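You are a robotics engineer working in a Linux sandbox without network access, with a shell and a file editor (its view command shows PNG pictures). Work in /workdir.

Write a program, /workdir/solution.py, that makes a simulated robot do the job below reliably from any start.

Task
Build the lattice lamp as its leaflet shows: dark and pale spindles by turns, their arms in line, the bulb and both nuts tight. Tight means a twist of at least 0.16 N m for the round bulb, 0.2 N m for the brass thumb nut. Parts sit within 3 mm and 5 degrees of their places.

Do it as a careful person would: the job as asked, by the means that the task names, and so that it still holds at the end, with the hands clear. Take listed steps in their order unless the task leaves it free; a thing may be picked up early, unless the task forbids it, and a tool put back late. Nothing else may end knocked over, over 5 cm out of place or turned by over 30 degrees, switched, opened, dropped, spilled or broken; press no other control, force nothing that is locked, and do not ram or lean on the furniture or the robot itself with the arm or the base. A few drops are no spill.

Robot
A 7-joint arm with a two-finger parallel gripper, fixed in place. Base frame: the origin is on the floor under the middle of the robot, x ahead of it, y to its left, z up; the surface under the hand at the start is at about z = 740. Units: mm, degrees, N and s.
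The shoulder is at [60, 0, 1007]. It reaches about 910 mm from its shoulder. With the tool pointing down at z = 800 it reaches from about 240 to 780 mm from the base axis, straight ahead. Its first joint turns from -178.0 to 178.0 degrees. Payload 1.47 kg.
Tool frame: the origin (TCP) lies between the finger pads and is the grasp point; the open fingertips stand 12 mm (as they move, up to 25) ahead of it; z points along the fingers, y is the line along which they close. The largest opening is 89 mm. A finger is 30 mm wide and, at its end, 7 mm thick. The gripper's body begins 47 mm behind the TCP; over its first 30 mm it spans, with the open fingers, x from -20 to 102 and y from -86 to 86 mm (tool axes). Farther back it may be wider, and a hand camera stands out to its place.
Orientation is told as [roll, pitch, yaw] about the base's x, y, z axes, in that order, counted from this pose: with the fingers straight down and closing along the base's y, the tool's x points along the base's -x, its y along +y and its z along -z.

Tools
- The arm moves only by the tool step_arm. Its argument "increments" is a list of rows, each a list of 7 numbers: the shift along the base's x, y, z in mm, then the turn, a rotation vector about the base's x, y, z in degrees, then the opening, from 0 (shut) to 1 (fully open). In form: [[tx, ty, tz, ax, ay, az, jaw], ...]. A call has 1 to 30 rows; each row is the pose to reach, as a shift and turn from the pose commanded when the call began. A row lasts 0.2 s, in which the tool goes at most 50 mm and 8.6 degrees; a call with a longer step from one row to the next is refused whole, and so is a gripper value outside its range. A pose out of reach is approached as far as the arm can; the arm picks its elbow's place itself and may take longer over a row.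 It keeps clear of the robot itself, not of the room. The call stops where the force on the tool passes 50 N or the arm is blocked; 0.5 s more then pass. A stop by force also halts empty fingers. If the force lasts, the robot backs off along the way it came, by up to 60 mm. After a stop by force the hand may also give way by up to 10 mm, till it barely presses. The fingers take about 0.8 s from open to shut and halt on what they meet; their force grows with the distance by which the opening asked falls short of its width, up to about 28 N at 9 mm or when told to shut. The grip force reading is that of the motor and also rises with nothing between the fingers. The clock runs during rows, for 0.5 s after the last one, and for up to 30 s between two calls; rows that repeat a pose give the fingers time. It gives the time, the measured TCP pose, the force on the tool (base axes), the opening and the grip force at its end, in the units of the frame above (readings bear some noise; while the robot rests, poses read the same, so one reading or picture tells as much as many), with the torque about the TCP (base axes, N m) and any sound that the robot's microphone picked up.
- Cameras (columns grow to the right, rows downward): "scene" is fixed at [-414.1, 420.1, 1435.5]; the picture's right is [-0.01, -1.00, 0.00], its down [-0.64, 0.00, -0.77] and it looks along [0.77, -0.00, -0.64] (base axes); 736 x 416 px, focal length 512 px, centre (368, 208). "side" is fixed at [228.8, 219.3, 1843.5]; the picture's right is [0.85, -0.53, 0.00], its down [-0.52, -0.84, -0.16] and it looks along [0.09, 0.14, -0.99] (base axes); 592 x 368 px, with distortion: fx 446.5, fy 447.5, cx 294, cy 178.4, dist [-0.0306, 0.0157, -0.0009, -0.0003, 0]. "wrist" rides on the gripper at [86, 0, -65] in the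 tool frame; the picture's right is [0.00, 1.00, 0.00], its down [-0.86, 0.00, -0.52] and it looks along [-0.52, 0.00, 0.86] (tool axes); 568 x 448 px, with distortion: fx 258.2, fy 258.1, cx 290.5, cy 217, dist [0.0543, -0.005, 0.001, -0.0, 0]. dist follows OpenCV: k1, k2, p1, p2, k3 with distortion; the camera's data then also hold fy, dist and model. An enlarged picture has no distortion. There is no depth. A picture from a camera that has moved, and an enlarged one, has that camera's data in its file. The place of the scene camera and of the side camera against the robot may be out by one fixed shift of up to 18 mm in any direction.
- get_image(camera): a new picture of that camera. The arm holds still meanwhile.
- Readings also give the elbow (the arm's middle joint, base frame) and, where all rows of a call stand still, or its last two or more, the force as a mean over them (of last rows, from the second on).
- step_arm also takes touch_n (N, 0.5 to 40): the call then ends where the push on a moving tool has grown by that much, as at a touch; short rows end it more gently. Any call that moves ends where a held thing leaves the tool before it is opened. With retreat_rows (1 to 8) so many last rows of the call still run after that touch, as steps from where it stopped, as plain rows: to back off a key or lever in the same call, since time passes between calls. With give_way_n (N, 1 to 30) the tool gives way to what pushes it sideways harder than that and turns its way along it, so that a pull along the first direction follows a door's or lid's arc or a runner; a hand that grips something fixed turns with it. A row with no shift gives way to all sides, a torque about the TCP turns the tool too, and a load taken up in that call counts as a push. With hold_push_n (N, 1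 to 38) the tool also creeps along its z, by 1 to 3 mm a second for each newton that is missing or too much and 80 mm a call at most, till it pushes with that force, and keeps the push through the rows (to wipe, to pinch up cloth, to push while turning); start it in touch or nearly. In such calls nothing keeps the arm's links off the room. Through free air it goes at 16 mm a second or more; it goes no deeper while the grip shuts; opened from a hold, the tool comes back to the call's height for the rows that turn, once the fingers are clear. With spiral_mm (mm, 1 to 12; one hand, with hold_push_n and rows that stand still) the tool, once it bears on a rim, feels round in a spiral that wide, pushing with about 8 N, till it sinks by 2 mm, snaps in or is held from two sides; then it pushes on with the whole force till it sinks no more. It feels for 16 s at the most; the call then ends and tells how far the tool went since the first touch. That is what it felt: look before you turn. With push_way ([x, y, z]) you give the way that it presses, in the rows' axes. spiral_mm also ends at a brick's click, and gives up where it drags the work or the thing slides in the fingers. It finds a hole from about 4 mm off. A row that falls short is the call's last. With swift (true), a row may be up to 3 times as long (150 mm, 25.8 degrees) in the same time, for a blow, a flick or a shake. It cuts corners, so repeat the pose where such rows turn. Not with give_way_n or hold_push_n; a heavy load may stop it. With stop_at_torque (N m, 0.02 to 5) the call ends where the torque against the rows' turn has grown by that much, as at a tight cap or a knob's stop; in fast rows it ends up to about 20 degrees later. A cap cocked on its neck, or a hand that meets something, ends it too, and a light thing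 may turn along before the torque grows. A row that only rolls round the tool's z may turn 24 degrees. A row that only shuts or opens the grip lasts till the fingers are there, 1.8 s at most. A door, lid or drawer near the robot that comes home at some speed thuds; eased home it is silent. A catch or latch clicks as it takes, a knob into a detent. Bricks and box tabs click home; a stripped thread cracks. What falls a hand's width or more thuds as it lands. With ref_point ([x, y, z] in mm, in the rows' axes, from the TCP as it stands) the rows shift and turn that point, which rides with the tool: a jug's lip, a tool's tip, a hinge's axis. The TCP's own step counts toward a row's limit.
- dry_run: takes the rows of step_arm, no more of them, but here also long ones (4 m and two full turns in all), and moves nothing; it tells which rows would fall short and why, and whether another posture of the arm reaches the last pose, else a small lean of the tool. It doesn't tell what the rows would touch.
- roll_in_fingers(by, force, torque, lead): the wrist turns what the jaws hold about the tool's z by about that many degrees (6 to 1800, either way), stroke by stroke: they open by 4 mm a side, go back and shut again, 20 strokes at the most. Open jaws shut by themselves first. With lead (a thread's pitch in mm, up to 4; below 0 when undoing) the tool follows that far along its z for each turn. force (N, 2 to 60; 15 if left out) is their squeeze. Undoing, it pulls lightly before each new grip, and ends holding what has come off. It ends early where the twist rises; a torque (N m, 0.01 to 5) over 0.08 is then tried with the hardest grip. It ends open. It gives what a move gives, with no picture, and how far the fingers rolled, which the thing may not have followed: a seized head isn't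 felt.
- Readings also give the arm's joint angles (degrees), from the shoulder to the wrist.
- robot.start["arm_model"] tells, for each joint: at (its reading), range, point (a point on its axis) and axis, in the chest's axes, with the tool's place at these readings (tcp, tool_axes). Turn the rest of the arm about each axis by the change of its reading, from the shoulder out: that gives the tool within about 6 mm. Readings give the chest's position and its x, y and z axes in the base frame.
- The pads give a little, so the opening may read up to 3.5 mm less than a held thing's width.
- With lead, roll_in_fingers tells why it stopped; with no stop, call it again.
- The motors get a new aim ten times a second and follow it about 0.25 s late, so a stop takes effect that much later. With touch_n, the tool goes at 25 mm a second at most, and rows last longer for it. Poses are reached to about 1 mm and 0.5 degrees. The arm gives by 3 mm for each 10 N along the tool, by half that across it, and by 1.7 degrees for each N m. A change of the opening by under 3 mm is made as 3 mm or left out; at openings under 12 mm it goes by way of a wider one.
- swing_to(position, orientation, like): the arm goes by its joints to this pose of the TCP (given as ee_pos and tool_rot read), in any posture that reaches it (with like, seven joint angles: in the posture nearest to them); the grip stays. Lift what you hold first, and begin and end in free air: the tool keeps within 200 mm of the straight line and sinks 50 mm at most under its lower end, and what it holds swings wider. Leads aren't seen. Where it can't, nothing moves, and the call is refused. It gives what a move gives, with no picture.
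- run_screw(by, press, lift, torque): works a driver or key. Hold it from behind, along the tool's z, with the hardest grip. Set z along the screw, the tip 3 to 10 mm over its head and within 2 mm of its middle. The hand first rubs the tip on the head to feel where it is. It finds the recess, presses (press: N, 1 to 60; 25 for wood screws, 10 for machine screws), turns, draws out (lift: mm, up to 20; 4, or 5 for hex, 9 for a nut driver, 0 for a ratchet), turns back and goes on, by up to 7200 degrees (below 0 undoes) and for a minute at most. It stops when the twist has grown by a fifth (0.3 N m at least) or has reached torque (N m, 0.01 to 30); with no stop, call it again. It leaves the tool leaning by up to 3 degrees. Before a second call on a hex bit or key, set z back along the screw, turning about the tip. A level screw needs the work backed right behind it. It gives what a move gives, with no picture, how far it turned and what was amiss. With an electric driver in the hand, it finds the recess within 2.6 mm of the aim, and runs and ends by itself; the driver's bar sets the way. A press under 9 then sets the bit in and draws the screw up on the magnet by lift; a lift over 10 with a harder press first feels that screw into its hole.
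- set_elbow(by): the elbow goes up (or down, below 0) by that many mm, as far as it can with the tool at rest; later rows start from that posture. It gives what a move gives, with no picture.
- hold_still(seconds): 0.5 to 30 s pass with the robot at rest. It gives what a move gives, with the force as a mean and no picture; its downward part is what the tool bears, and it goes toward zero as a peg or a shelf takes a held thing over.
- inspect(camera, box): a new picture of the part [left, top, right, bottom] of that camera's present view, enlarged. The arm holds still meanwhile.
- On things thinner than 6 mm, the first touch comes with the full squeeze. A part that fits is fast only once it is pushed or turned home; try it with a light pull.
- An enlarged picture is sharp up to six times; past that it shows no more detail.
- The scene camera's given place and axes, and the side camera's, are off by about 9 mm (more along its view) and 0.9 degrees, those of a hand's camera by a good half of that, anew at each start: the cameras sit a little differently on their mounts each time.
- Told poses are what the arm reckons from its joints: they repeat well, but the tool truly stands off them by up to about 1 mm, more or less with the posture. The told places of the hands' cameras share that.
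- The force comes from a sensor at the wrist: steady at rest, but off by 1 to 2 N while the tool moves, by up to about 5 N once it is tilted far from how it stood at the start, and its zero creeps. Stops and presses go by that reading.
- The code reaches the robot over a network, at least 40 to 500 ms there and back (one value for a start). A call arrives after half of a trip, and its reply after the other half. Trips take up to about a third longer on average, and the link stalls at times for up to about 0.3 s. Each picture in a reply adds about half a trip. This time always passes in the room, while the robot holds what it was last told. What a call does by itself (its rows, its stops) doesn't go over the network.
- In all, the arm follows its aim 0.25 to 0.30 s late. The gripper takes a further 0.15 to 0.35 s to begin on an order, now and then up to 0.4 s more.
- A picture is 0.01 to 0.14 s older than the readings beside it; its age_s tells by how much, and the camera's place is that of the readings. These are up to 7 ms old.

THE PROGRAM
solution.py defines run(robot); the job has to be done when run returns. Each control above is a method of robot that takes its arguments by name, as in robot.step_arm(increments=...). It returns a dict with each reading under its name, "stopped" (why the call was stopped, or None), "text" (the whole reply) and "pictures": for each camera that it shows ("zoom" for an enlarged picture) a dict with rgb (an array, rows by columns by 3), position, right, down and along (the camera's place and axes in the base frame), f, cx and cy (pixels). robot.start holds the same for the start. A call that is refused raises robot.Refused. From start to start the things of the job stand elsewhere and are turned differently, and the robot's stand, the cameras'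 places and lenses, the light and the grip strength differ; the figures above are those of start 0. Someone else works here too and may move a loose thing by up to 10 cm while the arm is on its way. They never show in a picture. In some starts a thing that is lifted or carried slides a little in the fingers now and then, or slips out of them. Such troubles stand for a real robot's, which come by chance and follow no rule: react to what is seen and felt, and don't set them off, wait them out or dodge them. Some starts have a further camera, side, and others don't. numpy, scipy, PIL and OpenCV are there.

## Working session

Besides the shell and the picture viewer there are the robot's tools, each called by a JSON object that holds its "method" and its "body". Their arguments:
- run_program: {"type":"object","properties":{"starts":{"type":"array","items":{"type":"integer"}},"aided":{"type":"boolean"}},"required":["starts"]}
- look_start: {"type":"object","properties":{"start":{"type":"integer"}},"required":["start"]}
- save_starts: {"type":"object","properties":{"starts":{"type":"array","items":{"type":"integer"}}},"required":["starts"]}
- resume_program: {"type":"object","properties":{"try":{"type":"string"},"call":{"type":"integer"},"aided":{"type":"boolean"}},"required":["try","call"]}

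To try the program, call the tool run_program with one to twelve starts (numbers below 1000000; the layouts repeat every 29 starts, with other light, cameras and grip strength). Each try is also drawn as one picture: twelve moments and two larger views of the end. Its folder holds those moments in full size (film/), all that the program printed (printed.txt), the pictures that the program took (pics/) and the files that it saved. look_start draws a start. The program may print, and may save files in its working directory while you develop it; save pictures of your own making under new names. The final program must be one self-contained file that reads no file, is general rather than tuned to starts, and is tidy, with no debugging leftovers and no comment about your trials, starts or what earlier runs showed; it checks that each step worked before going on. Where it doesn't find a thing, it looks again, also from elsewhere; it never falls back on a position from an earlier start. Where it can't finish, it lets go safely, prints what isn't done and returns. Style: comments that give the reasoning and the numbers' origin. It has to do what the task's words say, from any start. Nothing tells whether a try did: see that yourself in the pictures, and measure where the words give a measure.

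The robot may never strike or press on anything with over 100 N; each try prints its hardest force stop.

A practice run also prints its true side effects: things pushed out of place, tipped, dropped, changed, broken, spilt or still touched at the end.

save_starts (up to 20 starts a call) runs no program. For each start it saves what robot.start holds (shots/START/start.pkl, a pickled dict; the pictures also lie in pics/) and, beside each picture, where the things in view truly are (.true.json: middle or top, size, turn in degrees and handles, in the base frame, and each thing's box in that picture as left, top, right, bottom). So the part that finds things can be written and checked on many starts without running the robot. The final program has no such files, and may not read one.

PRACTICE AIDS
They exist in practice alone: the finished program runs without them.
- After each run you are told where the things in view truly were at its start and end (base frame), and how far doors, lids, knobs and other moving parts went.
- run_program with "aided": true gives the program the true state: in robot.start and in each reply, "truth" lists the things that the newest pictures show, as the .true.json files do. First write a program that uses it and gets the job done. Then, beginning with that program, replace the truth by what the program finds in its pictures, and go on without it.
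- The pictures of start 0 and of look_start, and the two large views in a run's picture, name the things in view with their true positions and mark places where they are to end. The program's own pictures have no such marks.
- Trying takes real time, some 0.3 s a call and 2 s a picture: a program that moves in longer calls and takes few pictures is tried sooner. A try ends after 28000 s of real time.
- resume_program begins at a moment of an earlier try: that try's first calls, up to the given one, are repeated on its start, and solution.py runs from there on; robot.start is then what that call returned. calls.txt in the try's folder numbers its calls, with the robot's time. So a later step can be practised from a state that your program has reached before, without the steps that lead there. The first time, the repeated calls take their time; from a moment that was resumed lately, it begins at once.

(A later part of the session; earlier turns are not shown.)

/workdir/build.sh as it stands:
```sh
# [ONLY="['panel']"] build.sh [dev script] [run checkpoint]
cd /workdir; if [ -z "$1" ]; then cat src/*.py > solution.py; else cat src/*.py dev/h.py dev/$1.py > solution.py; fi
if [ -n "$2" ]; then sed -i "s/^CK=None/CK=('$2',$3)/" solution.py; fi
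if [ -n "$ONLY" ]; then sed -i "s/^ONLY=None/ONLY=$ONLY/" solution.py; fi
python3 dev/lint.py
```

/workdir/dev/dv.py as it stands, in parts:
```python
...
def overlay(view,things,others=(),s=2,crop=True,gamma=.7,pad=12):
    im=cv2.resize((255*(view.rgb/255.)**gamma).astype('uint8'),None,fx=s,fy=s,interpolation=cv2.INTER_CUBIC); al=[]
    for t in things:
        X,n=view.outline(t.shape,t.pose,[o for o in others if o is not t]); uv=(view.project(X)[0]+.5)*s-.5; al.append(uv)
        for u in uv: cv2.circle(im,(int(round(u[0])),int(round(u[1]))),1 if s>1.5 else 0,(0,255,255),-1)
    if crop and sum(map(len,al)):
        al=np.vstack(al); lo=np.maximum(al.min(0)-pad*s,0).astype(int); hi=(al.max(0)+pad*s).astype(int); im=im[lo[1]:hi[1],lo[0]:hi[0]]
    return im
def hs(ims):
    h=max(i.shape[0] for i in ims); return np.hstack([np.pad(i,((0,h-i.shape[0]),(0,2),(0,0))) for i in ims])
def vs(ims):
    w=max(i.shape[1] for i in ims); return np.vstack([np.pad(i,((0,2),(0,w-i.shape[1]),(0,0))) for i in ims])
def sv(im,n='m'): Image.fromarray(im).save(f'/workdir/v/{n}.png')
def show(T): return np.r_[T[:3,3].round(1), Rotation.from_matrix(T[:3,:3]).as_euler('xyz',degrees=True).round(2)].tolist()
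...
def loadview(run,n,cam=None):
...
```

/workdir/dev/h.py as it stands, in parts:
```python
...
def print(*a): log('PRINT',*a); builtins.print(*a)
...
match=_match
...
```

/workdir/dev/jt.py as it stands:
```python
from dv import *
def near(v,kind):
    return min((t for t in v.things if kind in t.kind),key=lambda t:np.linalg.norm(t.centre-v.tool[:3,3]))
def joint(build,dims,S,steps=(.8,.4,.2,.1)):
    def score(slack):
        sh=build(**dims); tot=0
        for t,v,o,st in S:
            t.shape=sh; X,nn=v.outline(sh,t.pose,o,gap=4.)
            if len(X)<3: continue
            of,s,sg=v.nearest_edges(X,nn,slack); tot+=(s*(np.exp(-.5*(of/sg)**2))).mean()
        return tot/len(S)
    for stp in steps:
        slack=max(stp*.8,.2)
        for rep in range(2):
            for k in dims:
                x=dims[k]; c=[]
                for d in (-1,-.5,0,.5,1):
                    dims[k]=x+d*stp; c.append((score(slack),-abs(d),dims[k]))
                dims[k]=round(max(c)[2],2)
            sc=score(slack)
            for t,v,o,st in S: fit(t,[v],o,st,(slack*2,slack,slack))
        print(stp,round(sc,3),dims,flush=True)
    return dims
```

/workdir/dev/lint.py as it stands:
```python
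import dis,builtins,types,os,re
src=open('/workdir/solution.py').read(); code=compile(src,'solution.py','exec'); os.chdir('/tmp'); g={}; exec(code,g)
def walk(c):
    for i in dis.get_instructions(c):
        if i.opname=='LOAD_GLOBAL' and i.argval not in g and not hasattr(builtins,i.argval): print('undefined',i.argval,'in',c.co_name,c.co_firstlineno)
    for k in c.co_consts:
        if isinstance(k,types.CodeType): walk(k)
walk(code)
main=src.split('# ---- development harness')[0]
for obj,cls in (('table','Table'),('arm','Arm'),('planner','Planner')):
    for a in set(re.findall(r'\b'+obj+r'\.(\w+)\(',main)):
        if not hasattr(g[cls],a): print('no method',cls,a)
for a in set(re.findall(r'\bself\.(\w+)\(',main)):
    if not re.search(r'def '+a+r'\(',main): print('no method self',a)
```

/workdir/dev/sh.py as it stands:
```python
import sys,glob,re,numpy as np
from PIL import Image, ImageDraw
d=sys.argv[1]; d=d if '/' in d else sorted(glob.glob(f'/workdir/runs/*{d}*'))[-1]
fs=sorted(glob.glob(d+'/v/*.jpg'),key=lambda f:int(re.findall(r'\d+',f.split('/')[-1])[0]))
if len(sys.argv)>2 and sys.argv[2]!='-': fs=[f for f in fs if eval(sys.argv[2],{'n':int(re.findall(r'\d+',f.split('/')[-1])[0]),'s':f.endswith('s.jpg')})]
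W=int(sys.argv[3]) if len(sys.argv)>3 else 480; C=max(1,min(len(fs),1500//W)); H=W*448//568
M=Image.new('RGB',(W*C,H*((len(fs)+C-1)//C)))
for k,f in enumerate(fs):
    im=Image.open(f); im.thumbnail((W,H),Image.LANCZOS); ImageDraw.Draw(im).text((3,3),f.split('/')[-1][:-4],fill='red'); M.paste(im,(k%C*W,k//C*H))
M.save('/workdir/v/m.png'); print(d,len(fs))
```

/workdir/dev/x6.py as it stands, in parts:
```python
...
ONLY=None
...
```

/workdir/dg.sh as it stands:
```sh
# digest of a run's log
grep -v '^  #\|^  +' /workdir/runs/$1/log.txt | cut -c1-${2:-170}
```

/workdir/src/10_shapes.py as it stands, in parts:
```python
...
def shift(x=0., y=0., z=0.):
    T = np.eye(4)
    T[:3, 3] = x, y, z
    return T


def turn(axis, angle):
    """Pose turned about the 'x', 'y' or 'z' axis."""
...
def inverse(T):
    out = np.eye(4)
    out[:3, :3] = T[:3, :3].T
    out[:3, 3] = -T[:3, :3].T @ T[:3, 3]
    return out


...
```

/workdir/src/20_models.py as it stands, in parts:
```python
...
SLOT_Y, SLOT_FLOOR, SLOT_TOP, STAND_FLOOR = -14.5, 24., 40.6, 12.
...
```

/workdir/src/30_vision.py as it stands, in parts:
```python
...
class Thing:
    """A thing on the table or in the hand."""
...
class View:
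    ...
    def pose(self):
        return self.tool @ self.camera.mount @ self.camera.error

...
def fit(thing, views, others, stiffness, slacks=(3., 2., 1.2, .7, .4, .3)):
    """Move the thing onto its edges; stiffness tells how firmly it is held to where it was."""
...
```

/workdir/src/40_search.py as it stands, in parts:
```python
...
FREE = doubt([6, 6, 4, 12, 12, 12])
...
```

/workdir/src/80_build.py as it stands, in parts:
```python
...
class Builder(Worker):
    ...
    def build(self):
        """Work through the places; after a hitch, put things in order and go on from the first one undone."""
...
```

```bash
cd /workdir
grep -v '^  +' runs/020_start0/log.txt | awk '/BUILD panel/{f=1} f' | head -62 | cut -c1-200
```

```text
CHECKPOINT 69 BUILD panel t 86.6
  #70 1x[0.1,0.1,0,-0,-0,-0.1,0.2] -> [650.4,-4.3,1080.2] F[-0.1,0,0.1] T[-0.01,-0.03,0] w19.9  
  #71 1x[0,0,0,0,0,0,1] -> [650.4,-4.3,1080.2] F[-0.1,0,0] T[-0.01,-0.02,0] w88.8  
  #72 20x[-2.5,362.7,-49.9,-34.9,17.2,136.1,1] -> [647.6,358.2,1030.8] F[1.4,-0.7,0.2] T[0.09,0.19,0.03] w88.8 j[33,29,8,76,-35,61,-1] 
  #75 16x[-31.4,-74.3,10.9,-27.5,27.6,107,1] -> [616.4,283.5,1040.8] F[0.4,-0.3,0] T[0.04,0.05,0] w88.8 j[9,32,30,66,-18,84,-129] 
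  #76 set_elbow{'by': 200} -> [616.5,283.4,1041] F[0.3,-0.2,0.1] T[0.03,0.03,0.01] w88.8  
  #79 20x[72.3,-86.6,-2.1,20.1,6.5,-147,1] -> [688.7,197.3,1039] F[0.8,-0.3,0.2] T[0.04,0.12,0.04] w88.8 j[26,29,-14,70,13,71,-6] 
  #80 9x[28.1,-44.5,-0.9,15.4,7.6,-64.5,1] -> [716.5,152.6,1038.2] F[1.2,-0.3,0.3] T[0.04,0.15,0.05] w88.8 j[26,31,-23,70,22,68,51] 
  #81 set_elbow{'by': 200} -> [716.6,152.5,1038.2] F[1,-0.3,0.1] T[0.05,0.12,0.04] w88.8  
confirm panel 0.83/895 [706.6, 253.2, 751.4, 3.2, 0.0, 130.8]
plan panel cost 1.1 tilt -30 final True take [707.7, 265.1, 907.4, 176.4, -30.0, -47.4] put [433.5, 392.4, 925.9, 176.5, -29.9, -47.7] 0.1s
  #84 1x[0,0,0,0,0,0,0.1] -> [716.6,152.5,1038.3] F[0.9,-0.3,0.2] T[0.05,0.12,0.04] w11.2  
  #85 set_elbow{'by': 200} -> [716.6,152.5,1038.2] F[1.1,-0.5,0.2] T[0.07,0.15,0.05] w11.2  
  #86 5x[-8.9,112.6,-70.8,-35.1,-4.8,-3.3,0.1] -> [707.6,265.3,967.2] F[0.6,-0.1,-0.5] T[-0.01,0.05,-0.03] w11.2  
  #87 set_elbow{'by': 200} -> [707.7,265,967.3] F[0.5,-0.4,-0.2] T[0.03,0.05,-0.01] w11.2  
look 89 panel 0.95/246 [1.9, 1.6, -0.1, 0.6, -0.7, 0.1] 
plan panel cost 0.9 tilt -30 final True take [707.6, 264.9, 907.4, 177.5, -30.0, -47.9] put [433.5, 392.4, 925.9, 176.5, -29.9, -47.7] 0.0s
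  #90 1x[-0.1,-0.1,-9.9,0.5,-0.6,-0,0.1] -> [707.8,265.4,958.4] F[0.6,-0.2,-0.2] T[0.02,0.07,-0.03] w11.2  
  #91 10x[0,0,-50,0,0,0,0.1]{'touch_n': 6.0} -> [707.8,265.4,907.6] F[0.5,-0.1,-0.1] T[0.02,0.06,-0.03] w11.2 j[50,53,-34,61,-3,66,78] 
  #94 1x[0,0,0,0,0,0,0] -> [707.5,264.7,907.6] F[-0.1,-0.3,0.1] T[-0.05,0.13,-0.04] w3.1  
  #96 4x[0,0,20,0,0,0,0]{'touch_n': 12.0} -> [707.2,265,927.4] F[0.6,-0.1,-0.6] T[0,0.07,-0.03] w2.9  
  #97 2x[0,0,30,0,0,0,0] -> [707.8,264.5,956.8] F[0.6,-0.2,-0.7] T[0,0.06,-0.03] w2.9  
take 93 0.88/262 [-0.0, -0.0, 0.0, 0.0, -0.0, 0.0]  w 2.9
  #98 set_elbow{'by': 200} -> [707.9,264.8,957] F[0.6,-0.2,-0.5] T[0.02,0.08,-0.03] w2.9  
  #99 1x[0,0,20,0,0,0,0] -> [707.4,264.8,977.6] F[0.8,-0.3,-0.1] T[0.03,0.12,-0.04] w2.9  
  #100 8x[-274.4,127.6,0,-0.5,0.6,-0.3,0] -> [433.9,392.4,977.9] F[0.7,-0.3,-0.4] T[0.02,0.09,-0.03] w2.9  
  #101 1x[0,0,-26.2,-0,-0,-0,0] -> [433.1,393.1,951.7] F[0.7,0,-0.3] T[0,0.09,-0.05] w2.9  
  #102 set_elbow{'by': 200} -> [433,392.7,951.5] F[0.5,-0.1,-0.5] T[0.01,0.05,-0.03] w2.9  
refit plinth 0.82/631 [0.2, -0.7, -0.2, 0.0, 0.0, 0.1]
  #105 1x[-3.9,4.4,-3.4,0,0,0.2,0] -> [429.6,397.3,948] F[0.5,-0.1,-0.6] T[0,0.05,-0.02] w2.9  
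  #107 7x[-0,-0.1,-13.3,0,0,0.1,0]{'touch_n': 4.0} -> [430.3,396.5,936.7] F[0.8,-0.8,3.1] T[0.08,0.15,0.02] w2.9  
PRINT panel: the panel does not go in
CHECKPOINT 108 RECOVER panel t 178.8
TRUTH [(' plinth', [444.0, 391.0, 845.0], 0)]
  #110 5x[0.2,-0.1,143.7,0.1,0,-0,0] -> [429.4,396.7,1077.8] F[0.4,-0.3,-0.8] T[0.01,0.02,-0.03] w2.9  
  #111 9x[275.4,-132.6,-133.5,1.7,-2.4,0.3,0] -> [705.2,263.1,943.8] F[0.7,-0.3,-1] T[0,0.06,-0.03] w2.9 j[40,45,-16,62,-20,69,85] 
  #112 1x[0,0,0,-0,0,0,0] -> [704.9,263.8,944.5] F[0.6,-0.2,-0.6] T[0.01,0.07,-0.03] w2.9  
refit stand 0.56/208 [0.2, 0.1, -0.0, -0.0, 0.0, 0.0]
  #115 1x[0.7,0,-0.4,0.2,0.1,-0.1,0] -> [706,263.9,944.6] F[0.5,-0.1,-0.4] T[0.01,0.07,-0.02] w2.9  
  #116 3x[0,0,-14,0,0,0,0]{'touch_n': 6.0} -> [705.9,264.8,930.3] F[0.7,0,-0.3] T[0.01,0.08,-0.03] w2.9  
  #117 6x[0,0,-8.5,0,0,0,0]{'touch_n': 14.0} -> [706.3,265.2,929.8] F[-0.4,-0.2,9.2] T[0,0.2,0.01] w3.1  
  #118 1x[-0.8,-0.1,0,0,0,0,0]{'touch_n': 14.0} -> [705.7,264.7,930] F[0.6,-0.4,8.9] T[0.02,0.13,-0.01] w3.1  
  #119 2x[2.1,0.5,7.5,0,-0,0,0] -> [706.4,265,930.1] F[-0.3,0.4,2] T[-0.07,0.03,-0.05] w2.9  
  #120 5x[0,0,-7.5,0,0,0,0]{'touch_n': 14.0} -> [707.5,265.6,930] F[-1.3,0.3,10.1] T[0.07,0.34,0.03] w3.1  
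  #121 1x[-0.8,0.1,0,0,0,0,0]{'touch_n': 14.0} -> [707.2,265.3,930] F[-0.6,0.3,9.6] T[-0.12,0.08,-0.02] w3.1  
  #122 1x[-0.8,0.2,0,0,0,0,0]{'touch_n': 14.0} -> [706.8,264.8,929.9] F[0.5,-0.6,9.9] T[-0.04,0.08,0] w3.1  
  #123 2x[0.4,0.7,7.5,0,0,0,0] -> [705.8,265,929.9] F[1.5,-1,2.4] T[-0.05,0.03,-0.05] w2.9  
  #124 6x[0,0,-7.5,0,0,0,0]{'touch_n': 14.0} -> [706.5,265.6,929.9] F[0.3,-1,10] T[-0.19,0.06,0] w3.1  
  #125 1x[-0.3,-0.7,0,0,0,0,0]{'touch_n': 14.0} -> [706.4,265.5,929.9] F[-0.1,-0.3,10.1] T[-0.12,0.05,0.01] w3.1  
  #126 2x[-1.1,0.1,7.5,0,0,0,0] -> [704.9,265,930] F[1.1,-0.5,1.1] T[-0.01,-0.01,-0.04] w2.9  
  #127 5x[0,0,-7.5,0,0,0,0]{'touch_n': 14.0} -> [705.2,265.7,930] F[0,-0.5,10] T[0.03,0.19,0.04] w3.1  
  #128 2x[0,-1.5,7.5,0,0,0,0] -> [704.4,264.3,930.2] F[0.7,0.3,1] T[0.01,-0.03,0.02] w2.9  
  #129 5x[0,0,-7.5,0,0,0,0]{'touch_n': 14.0} -> [704.7,264,930] F[-0.3,0.2,9.2] T[-0.04,0.07,0.03] w3.1  
  #130 1x[-0.8,0.2,0,0,0,0,0]{'touch_n': 14.0} -> [704.8,264,930] F[-0.2,0.3,9.3] T[-0.07,0.03,0] w3.1  
  #131 2x[2.2,-0.8,7.5,0,0,0,0] -> [705.5,262.7,930.2] F[0.4,0.1,0.9] T[-0.03,0.02,-0.03] w2.9  
  #132 6x[0,0,-7.5,0,0,0,0]{'touch_n': 14.0} -> [706.3,264.3,929.6] F[-1,0.4,9.7] T[-0.06,0.19,0.01] w3.1  
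  #133 1x[-0.8,0.2,0,0,0,0,0]{'touch_n': 14.0} -> [706.2,264.2,929.6] F[-0.4,0.3,9.4] T[-0.24,-0.05,-0.03] w3.1  
  #134 1x[-0.8,0.2,0,0,0,0,0]{'touch_n': 14.0} -> [705.7,263.4,929.8] F[0.5,-0.4,9.5] T[0.08,0.16,0.02] w2.9  
  #135 2x[2.7,0.6,7.5,0,0,0,0] -> [706.8,264,930.1] F[0.1,-0.1,1.2] T[-0.11,0.01,-0.05] w2.9  
  #136 6x[0,0,-7.5,0,0,0,0]{'touch_n': 14.0} -> [707.2,264.5,929.8] F[-0.4,-0.3,9.3] T[0.05,0.26,0.01] w3.1  
  #137 1x[-0.8,-0.2,0,0,0,0,0]{'touch_n': 14.0} -> [707.2,264.5,929.8] F[-0.6,-0.1,9.3] T[-0.11,0.08,0.01] w3.1  
  #138 1x[-0.8,-0.1,0,0,0,0,0]{'touch_n': 14.0} -> [706.8,264,929.7] F[0.4,-0.3,9.2] T[-0.08,0.03,-0.03] w2.9  
```

```bash
cd /workdir && grep -v '^  +' runs/020_start2/log.txt | awk '/^confirm/{f=1} f' | head -42 | cut -c1-170; bash dg.sh 020_start10 | head -8
```

```text
confirm panel 0.80/925 [573.2, -270.5, 751.8, 2.9, -0.1, 94.1]
plan panel cost 0.2 tilt 0 final True take [581.2, -270.3, 910.1, 177.1, 0.1, -85.9] put [496.0, -60.4, 928.4, 177.0, 0.0, 0.4] 0.1s
  #87 1x[0,0,0,0,0,0,0.1] -> [529.3,-356.9,1038.3] F[0.1,0.2,0.2] T[-0.03,0.02,0.01] w10.7  
  #88 5x[52.1,86.7,-68.4,-3,3.7,34.1,0.1] -> [581.5,-269.8,969.8] F[0.3,0.5,0] T[-0.07,0.04,0.02] w10.7  
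look 90 panel 0.92/251 [-1.1, -0.1, 0.1, -0.0, 0.4, 0.0] 
plan panel cost 0.1 tilt 0 final True take [581.3, -270.3, 910.1, 176.7, 0.1, -85.9] put [496.0, -60.4, 928.4, 177.0, 0.0, 0.4] 0.0s
  #91 1x[0.1,-0.1,-9.9,0.1,0.5,0,0.1] -> [581.3,-270.4,960.5] F[0.3,0.2,0.2] T[-0.03,0.05,0.01] w10.7  
  #92 11x[0,0,-50,0,0,0,0.1]{'touch_n': 6.0} -> [581,-270.6,909.7] F[0.2,0.1,0.2] T[-0.01,0.03,0.01] w10.7 j[-29,28,3,89,-4,67,61] 
  #95 1x[0,0,0,0,0,0,0] -> [581,-270.5,909.9] F[0.1,0.2,0.2] T[-0.04,0.01,0.02] w2.9  
  #97 4x[0,0,20,0,0,0,0]{'touch_n': 12.0} -> [580.8,-270.8,930.5] F[0.3,0.2,-0.2] T[-0.03,0.04,0.01] w2.9  
  #98 3x[0,0,30,0,0,0,0] -> [581,-270,960.1] F[0.2,0.3,-0.6] T[-0.03,0.03,0.02] w2.9  
take 94 0.89/395 [-0.0, -0.0, 0.0, -0.0, 0.0, -0.0]  w 2.9
  #99 5x[-0.1,0.4,160.1,-0,0,0.1,0] -> [581.1,-270.1,1120.3] F[0.3,0,-0.1] T[0,0.04,0.01] w2.9  
  #100 12x[-84.8,209.5,0,0.3,-0.4,86.2,0] -> [495.8,-60.7,1119.9] F[0.2,-0.1,-0.5] T[0.03,0.04,0] w2.9 j[-24,-7,16,100,-1,87,-8] 
  #101 5x[0,0,-167.3,-0,0,0,0] -> [496.6,-60.3,952.6] F[0.3,0.2,-0.2] T[-0.02,0.05,0] w2.9  
refit plinth 0.73/723 [0.3, -0.2, -0.3, 0.0, 0.0, 0.0]
  #104 1x[-6.8,-0.3,-2.9,0,0,0.1,0] -> [488.9,-61,949.8] F[0.2,0.2,0] T[-0.02,0.04,0] w2.9  
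  #106 7x[0.2,0.1,-13.4,0,0,0.1,0]{'touch_n': 4.0} -> [489.4,-61.1,936.5] F[0.2,0.3,-0.1] T[0.01,0.04,-0.01] w2.9  
  #108 7x[8.5,0.5,-2.6,-0,3,-0.3,0]{'touch_n': 4.0} -> [497.4,-60.2,934.1] F[0.4,-0.1,0] T[-0.03,0.07,-0.01] w2.9  
  #110 2x[2.8,0.1,-0,-0,0.1,-0,0]{'touch_n': 4.0} -> [501,-60.4,933.9] F[0.3,0,-0.2] T[0,0.05,0.01] w2.9  
  #112 1x[1.2,0,-0,-0,0.1,-0,0]{'touch_n': 4.0} -> [501.8,-59.7,933.7] F[0.2,0.2,-0.1] T[-0.02,0.04,0.01] w2.9  
  #114 1x[1.4,-0.2,-0,0.1,-0.1,0,0]{'touch_n': 4.0} -> [503.2,-60.1,933.5] F[0.4,0.1,0] T[0.01,0.06,0.01] w2.9  
  #116 1x[1.2,-0.1,0.1,0.1,-0.1,-0,0]{'touch_n': 4.0} -> [504.6,-60.5,934.7] F[0.3,0.1,-0.3] T[-0.01,0.07,0.01] w2.9  
  #118 1x[1.2,0,-0.3,-0,0.1,-0,0]{'touch_n': 4.0} -> [505.2,-60.6,933.2] F[-0.6,0,-0.4] T[-0.01,0.27,0] w2.9  
  #120 8x[-9.2,-0.2,-5.7,-0,-3.1,0.1,0]{'touch_n': 4.0} -> [496.8,-61.1,927.4] F[0.2,0.6,-0.4] T[0.04,0.22,0.04] w2.9  
  #122 1x[0,0,0,0,0,0,0.1] -> [496.2,-60.9,928.2] F[0.5,0.3,0.3] T[-0.04,0.07,0.01] w8.1  
  #123 3x[0,0,15,0,0,0,0.1] -> [496.9,-60.5,943.7] F[0.6,0.1,0.4] T[-0.01,0.1,0] w8.1  
  #124 3x[0,0,35,0,0,0,0.1] -> [496.4,-60.9,977.7] F[0.3,0.1,0.1] T[0,0.04,0.01] w8.1  
  #125 3x[0.1,-0.1,102,-0.1,-0.2,-0,0.1] -> [496.9,-60.3,1079.7] F[0.5,0.2,-0.2] T[-0.02,0.08,0.01] w8.1  
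  #126 1x[0,0,0,0,0,0,1] -> [497,-60.3,1080] F[0.4,0.2,0.1] T[-0.02,0.06,0] w88.4  
  #127 3x[99.1,-6.8,-30.8,3.1,4.1,-0.4,1] -> [596.2,-67.8,1049.9] F[0.6,0,1.1] T[0,0.07,0.01] w88.4  
  #130 21x[-184.7,-51.3,0.1,0.1,-0,-150,1] -> [410.9,-119.3,1048.8] F[0.5,0.2,0.1] T[-0.03,0.09,0.01] w88.4 j[-34,-24,11,127,8,74,124] 
judge 132 panel False 0.44/640 [-2.0, 0.6, 10.6, -0.1, -1.3, -0.6] 
PRINT panel: the part is not seen to sit right
CHECKPOINT 132 RECOVER panel t 205.8
TRUTH [(' plinth', [496.0, -54.0, 845.0], 0)]
  #134 1x[0.2,-0.1,30.9,0.1,-0.1,0.2,1] -> [411.2,-119.2,1079.9] F[0.4,0,-0.1] T[0,0.06,0.01] w88.4  
  #135 1x[0,0.2,0,-0.1,0,-0.1,1] -> [411.3,-119.1,1080] F[0.4,0,0] T[-0.01,0.07,0.01] w88.4  
  #136 1x[0,0,0,0,0,0,1] -> [411.3,-119.1,1080.1] F[0.6,0,0.1] T[0,0.09,0.01] w88.4  
  #137 20x[99.2,0.8,-49.4,-0.2,0.1,149.8,1] -> [510.3,-118,1030.7] F[0.5,0.2,0.3] T[-0.03,0.06,0.01] w88.4 j[-18,0,4,105,-1,78,-14] 
  #138 1x[0,-0,0,0,0,0,1] -> [510.1,-118.1,1031] F[0.3,0.3,0.5] T[-0.03,0.04,0.01] w88.4  
  #141 13x[-100.1,98.1,-0.1,-0.1,0,90.1,1] -> [410.5,-20.1,1030.2] F[0.6,0,0.4] T[0.02,0.1,0] w88.4 j[-8,-25,6,131,-1,74,-92] 
recognise 71s missing {} gone []
  rejected [('post', 0.07, [240.0, 888.0, 750.0]), ('top rail', 0.04, [756.0, 416.0, 758.0]), ('dark spindle', 0.04, [398.0, 524.0, 771.0])]
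CHECKPOINT 70 BUILD panel t 77.4
confirm panel 0.73/848 [874.0, 125.8, 753.9, 2.7, 0.2, 134.3]
PRINT panel: no grip has room
CHECKPOINT 88 RECOVER panel t 136.2
TRUTH [('spindle', [734.0, 95.0, 791.0], 0), ('spindle', [827.0, -14.0, 791.0], 0), ('spindle', [858.0, -51.0, 791.0], 0)]
recognise 0s missing {} gone []
```

```bash
cd /workdir && ls runs/020_start2/v | tr '\n' ' ' | cut -c1-400; python3 dev/sh.py 020_start2 "n in (103,132,133)" 740; bash dg.sh 020_start2 | tail -32 | cut -c1-150
```

```text
10.pkl 103.jpg 103.pkl 129.pkl 13.pkl 132.jpg 132.pkl 133s.jpg 140.jpg 140.pkl 143.jpg 143.pkl 146.pkl 152.pkl 156.jpg 156.pkl 16.pkl 163.pkl 167.pkl 171.pkl 174.pkl 180.pkl 183.pkl 188.pkl 19.pkl 193.pkl 199.pkl 202.pkl 205.pkl 208.jpg 208.pkl 211.jpg 211.pkl 214.jpg 214.pkl 217.pkl 22.pkl 220.jpg 220.pkl 223.pkl 227.jpg 227.pkl 230.jpg 230.pkl 233.pkl 236.jpg 236.pkl 239.jpg 239.pkl 242.jpg 242.
/workdir/runs/020_start2 3
CHECKPOINT 704 RECOVER panel t 1038.2
TRUTH [(' plinth', [496.0, -54.0, 845.0], 0)]
refit plinth 0.52/5077 [0.0, 0.5, 0.5, -0.0, 0.0, 0.0]
judge 727 panel False 0.33/1096 [0.5, 2.0, 7.2, -0.4, -0.1, 0.4] 
recognise 2s missing {'panel': 1} gone []
  rejected [('panel', 0.01, [666.0, -133.0, 827.0]), ('panel', 0.01, [625.0, -4.0, 828.0]), ('panel', 0.01, [637.0, -21.0, 827.0])]
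recognise 1s missing {'panel': 1} gone []
  rejected [('panel', 0.01, [565.0, -78.0, 827.0]), ('panel', 0.01, [602.0, -39.0, 828.0])]
recognise 1s missing {} gone ['stand']
+ panel 0.07 [515.4, -127.2, 754.4, 0.5, 0.3, 18.7] 
+ stand 0.00 [515.4, -127.2, 740.0, 0.0, 0.0, 18.7] 
  rejected []
CHECKPOINT 765 BUILD panel t 1146.2
confirm panel 0.20/851 [521.7, -125.3, 755.5, -0.5, -1.6, 16.9]
PRINT panel: the part is not where it was
CHECKPOINT 779 RECOVER panel t 1169.4
TRUTH [(' plinth', [496.0, -54.0, 845.0], 0)]
refit plinth 0.49/4517 [0.4, 0.0, 0.2, 0.0, -0.0, -0.1]
judge 806 panel False 0.31/1042 [0.4, 2.5, 6.3, 0.0, 0.3, 0.2] 
recognise 2s missing {'panel': 1} gone []
  rejected [('panel', 0.01, [632.0, 10.0, 828.0]), ('panel', 0.01, [533.0, -13.0, 824.0]), ('panel', 0.01, [566.0, 55.0, 826.0])]
recognise 1s missing {'panel': 1} gone []
  rejected [('panel', 0.03, [514.0, -115.0, 827.0])]
recognise 1s missing {'panel': 1} gone []
  rejected [('panel', 0.01, [601.0, -136.0, 828.0]), ('panel', 0.0, [598.0, -69.0, 829.0])]
refit plinth 0.59/8404 [-0.3, -0.1, 0.3, 0.0, 0.0, 0.0]
recognise 2s missing {'panel': 1} gone []
  rejected []
CHECKPOINT 902 BUILD panel t 1339.7
PRINT panel: no such part is to be seen
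CHECKPOINT 902 end t 1339.7
PRINT undone ['panel']
```

View /workdir/v/m.png

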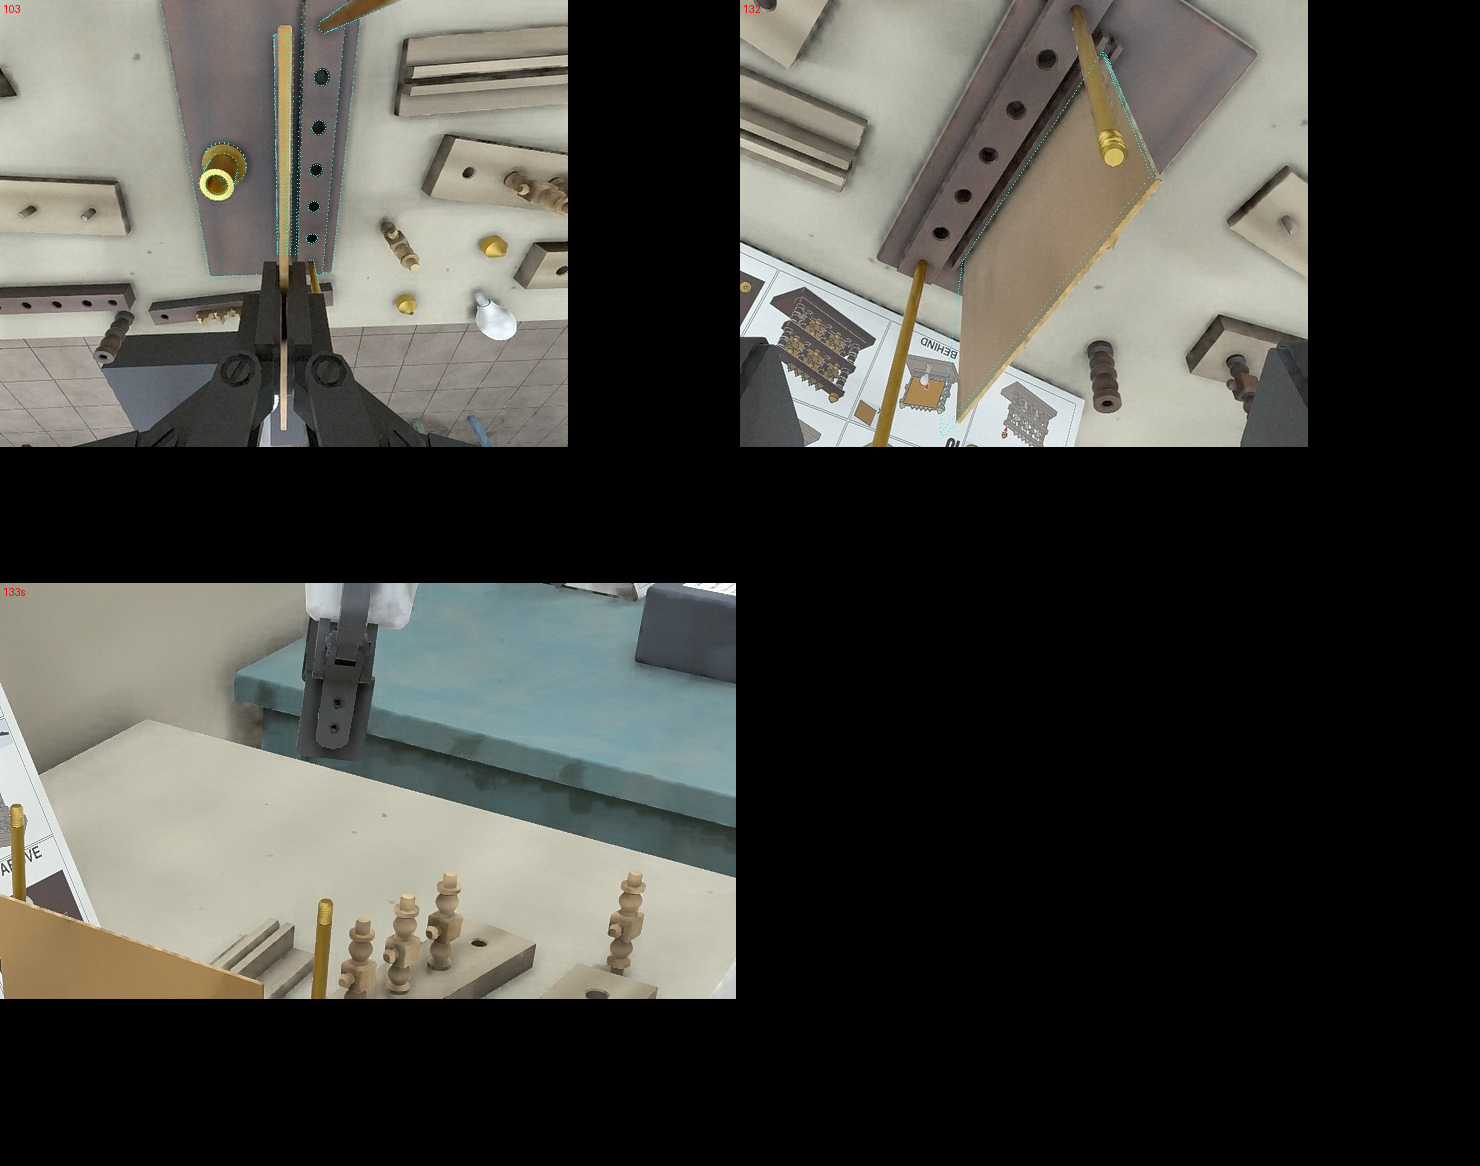

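```bash
cd /workdir && cat > dev/m21.py <<'E'
from jt import *
for ns in ((129,132,140,143,146,152,156),(711,714,717,720,723,727)):
    import os
    V=[loadview('020_start2',n) for n in range(ns[0],ns[-1]+1) if os.path.exists(f'/workdir/runs/020_start2/v/{n}.pkl')]
    th=[t for t in V[-1].things if t.kind!='panel']; pl=th[0]
    print(len(V),show(pl.pose))
    for lean in (-3,0,3):
        p=Thing('panel',pl.pose@shift(0,SLOT_Y,SLOT_FLOOR)@turn('x',lean))
        fit(p,V,th,FREE,(8,6,5,4,3,2,2,1.2,.7,.4,.3)); print(lean,show(inverse(pl.pose)@p.pose),match(p,V,th))
    if ns[0]==129: ims=[overlay(v,[p],th,s=.87,crop=False) for v in V[:6]]
sv(vs([hs(ims[:3]),hs(ims[3:])]))
E
cd dev && python3 m21.py
```

```text
7 [496.1, -54.1, 739.8, 0.04, 0.05, 0.38]
-3 [-0.5, -14.9, 24.0, -3.66, 0.02, 0.0] (np.float64(0.7997867629466343), 1687)
0 [-0.5, -14.9, 24.0, -3.66, 0.02, 0.0] (np.float64(0.7997270841209759), 1687)
3 [-0.6, -13.3, 31.6, 2.55, 0.17, -0.85] (np.float64(0.25623890523112), 1847)
5 [495.5, -54.5, 739.0, -0.01, 0.06, 0.37]
-3 [0.2, -14.5, 24.9, -3.57, 0.12, -0.08] (np.float64(0.7713862004833688), 981)
0 [0.2, -14.5, 24.9, -3.57, 0.12, -0.08] (np.float64(0.7714318800556494), 981)
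3 [0.6, -12.2, 32.5, 1.26, -0.06, 0.47] (np.float64(0.26847096393624065), 1106)
```

View /workdir/v/m.png

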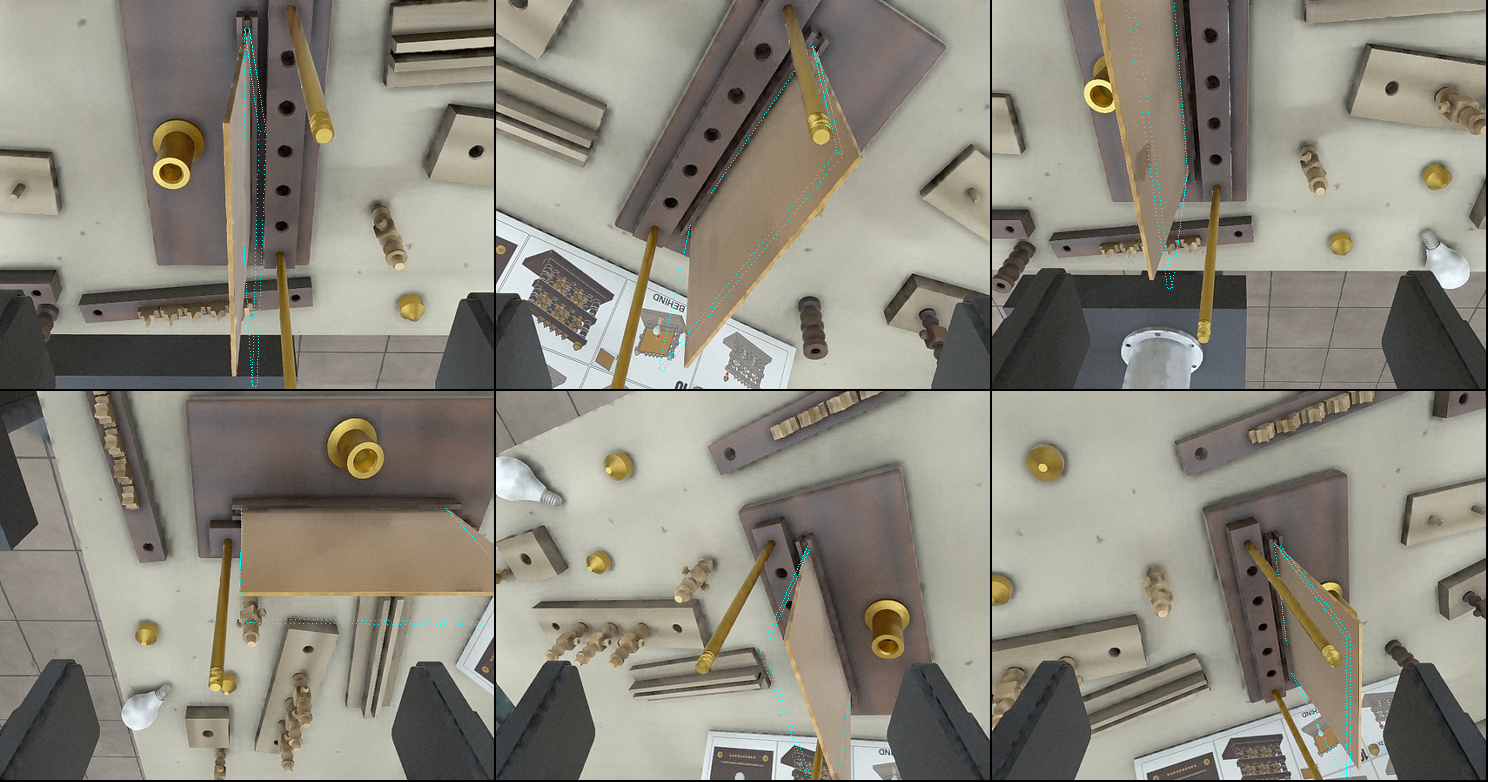

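```bash
cd /workdir && wc -l src/*.py dev/*.py && cat build.sh
```

```text
   230 src/10_shapes.py
   101 src/20_models.py
   283 src/30_vision.py
   314 src/40_search.py
   105 src/45_grips.py
   172 src/50_arm.py
   153 src/60_plan.py
   297 src/70_work.py
   257 src/80_build.py
    52 dev/base.py
    75 dev/dv.py
    16 dev/e1.py
    32 dev/e2.py
    24 dev/e3.py
    36 dev/e4.py
     7 dev/ed.py
   124 dev/h.py
    23 dev/jt.py
    14 dev/lint.py
    21 dev/m1.py
     7 dev/m10.py
    10 dev/m11.py
    20 dev/m12.py
    47 dev/m13.py
     5 dev/m14.py
     6 dev/m15.py
    17 dev/m16.py
    11 dev/m17.py
     7 dev/m18.py
     9 dev/m19.py
    37 dev/m2.py
    15 dev/m20.py
    11 dev/m21.py
    12 dev/m3.py
    24 dev/m4.py
    23 dev/m5.py
    13 dev/m6.py
    11 dev/m7.py
    40 dev/m8.py
    24 dev/m9.py
    14 dev/mont.py
    31 dev/rect.py
    10 dev/sh.py
     7 dev/t1.py
     6 dev/t10.py
    24 dev/t11.py
    10 dev/t2.py
    20 dev/t3.py
    22 dev/t4.py
    13 dev/t5.py
    15 dev/t6.py
    24 dev/t7.py
     7 dev/t8.py
    18 dev/t9.py
     3 dev/x1.py
    15 dev/x2.py
    16 dev/x3.py
     7 dev/x4.py
    12 dev/x5.py
    14 dev/x6.py
    22 dev/x7.py
    13 dev/x8.py
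  3008 total
# [ONLY="['panel']"] build.sh [dev script] [run checkpoint]
cd /workdir; if [ -z "$1" ]; then cat src/*.py > solution.py; else cat src/*.py dev/h.py dev/$1.py > solution.py; fi
if [ -n "$2" ]; then sed -i "s/^CK=None/CK=('$2',$3)/" solution.py; fi
if [ -n "$ONLY" ]; then sed -i "s/^ONLY=None/ONLY=$ONLY/" solution.py; fi
python3 dev/lint.py
```

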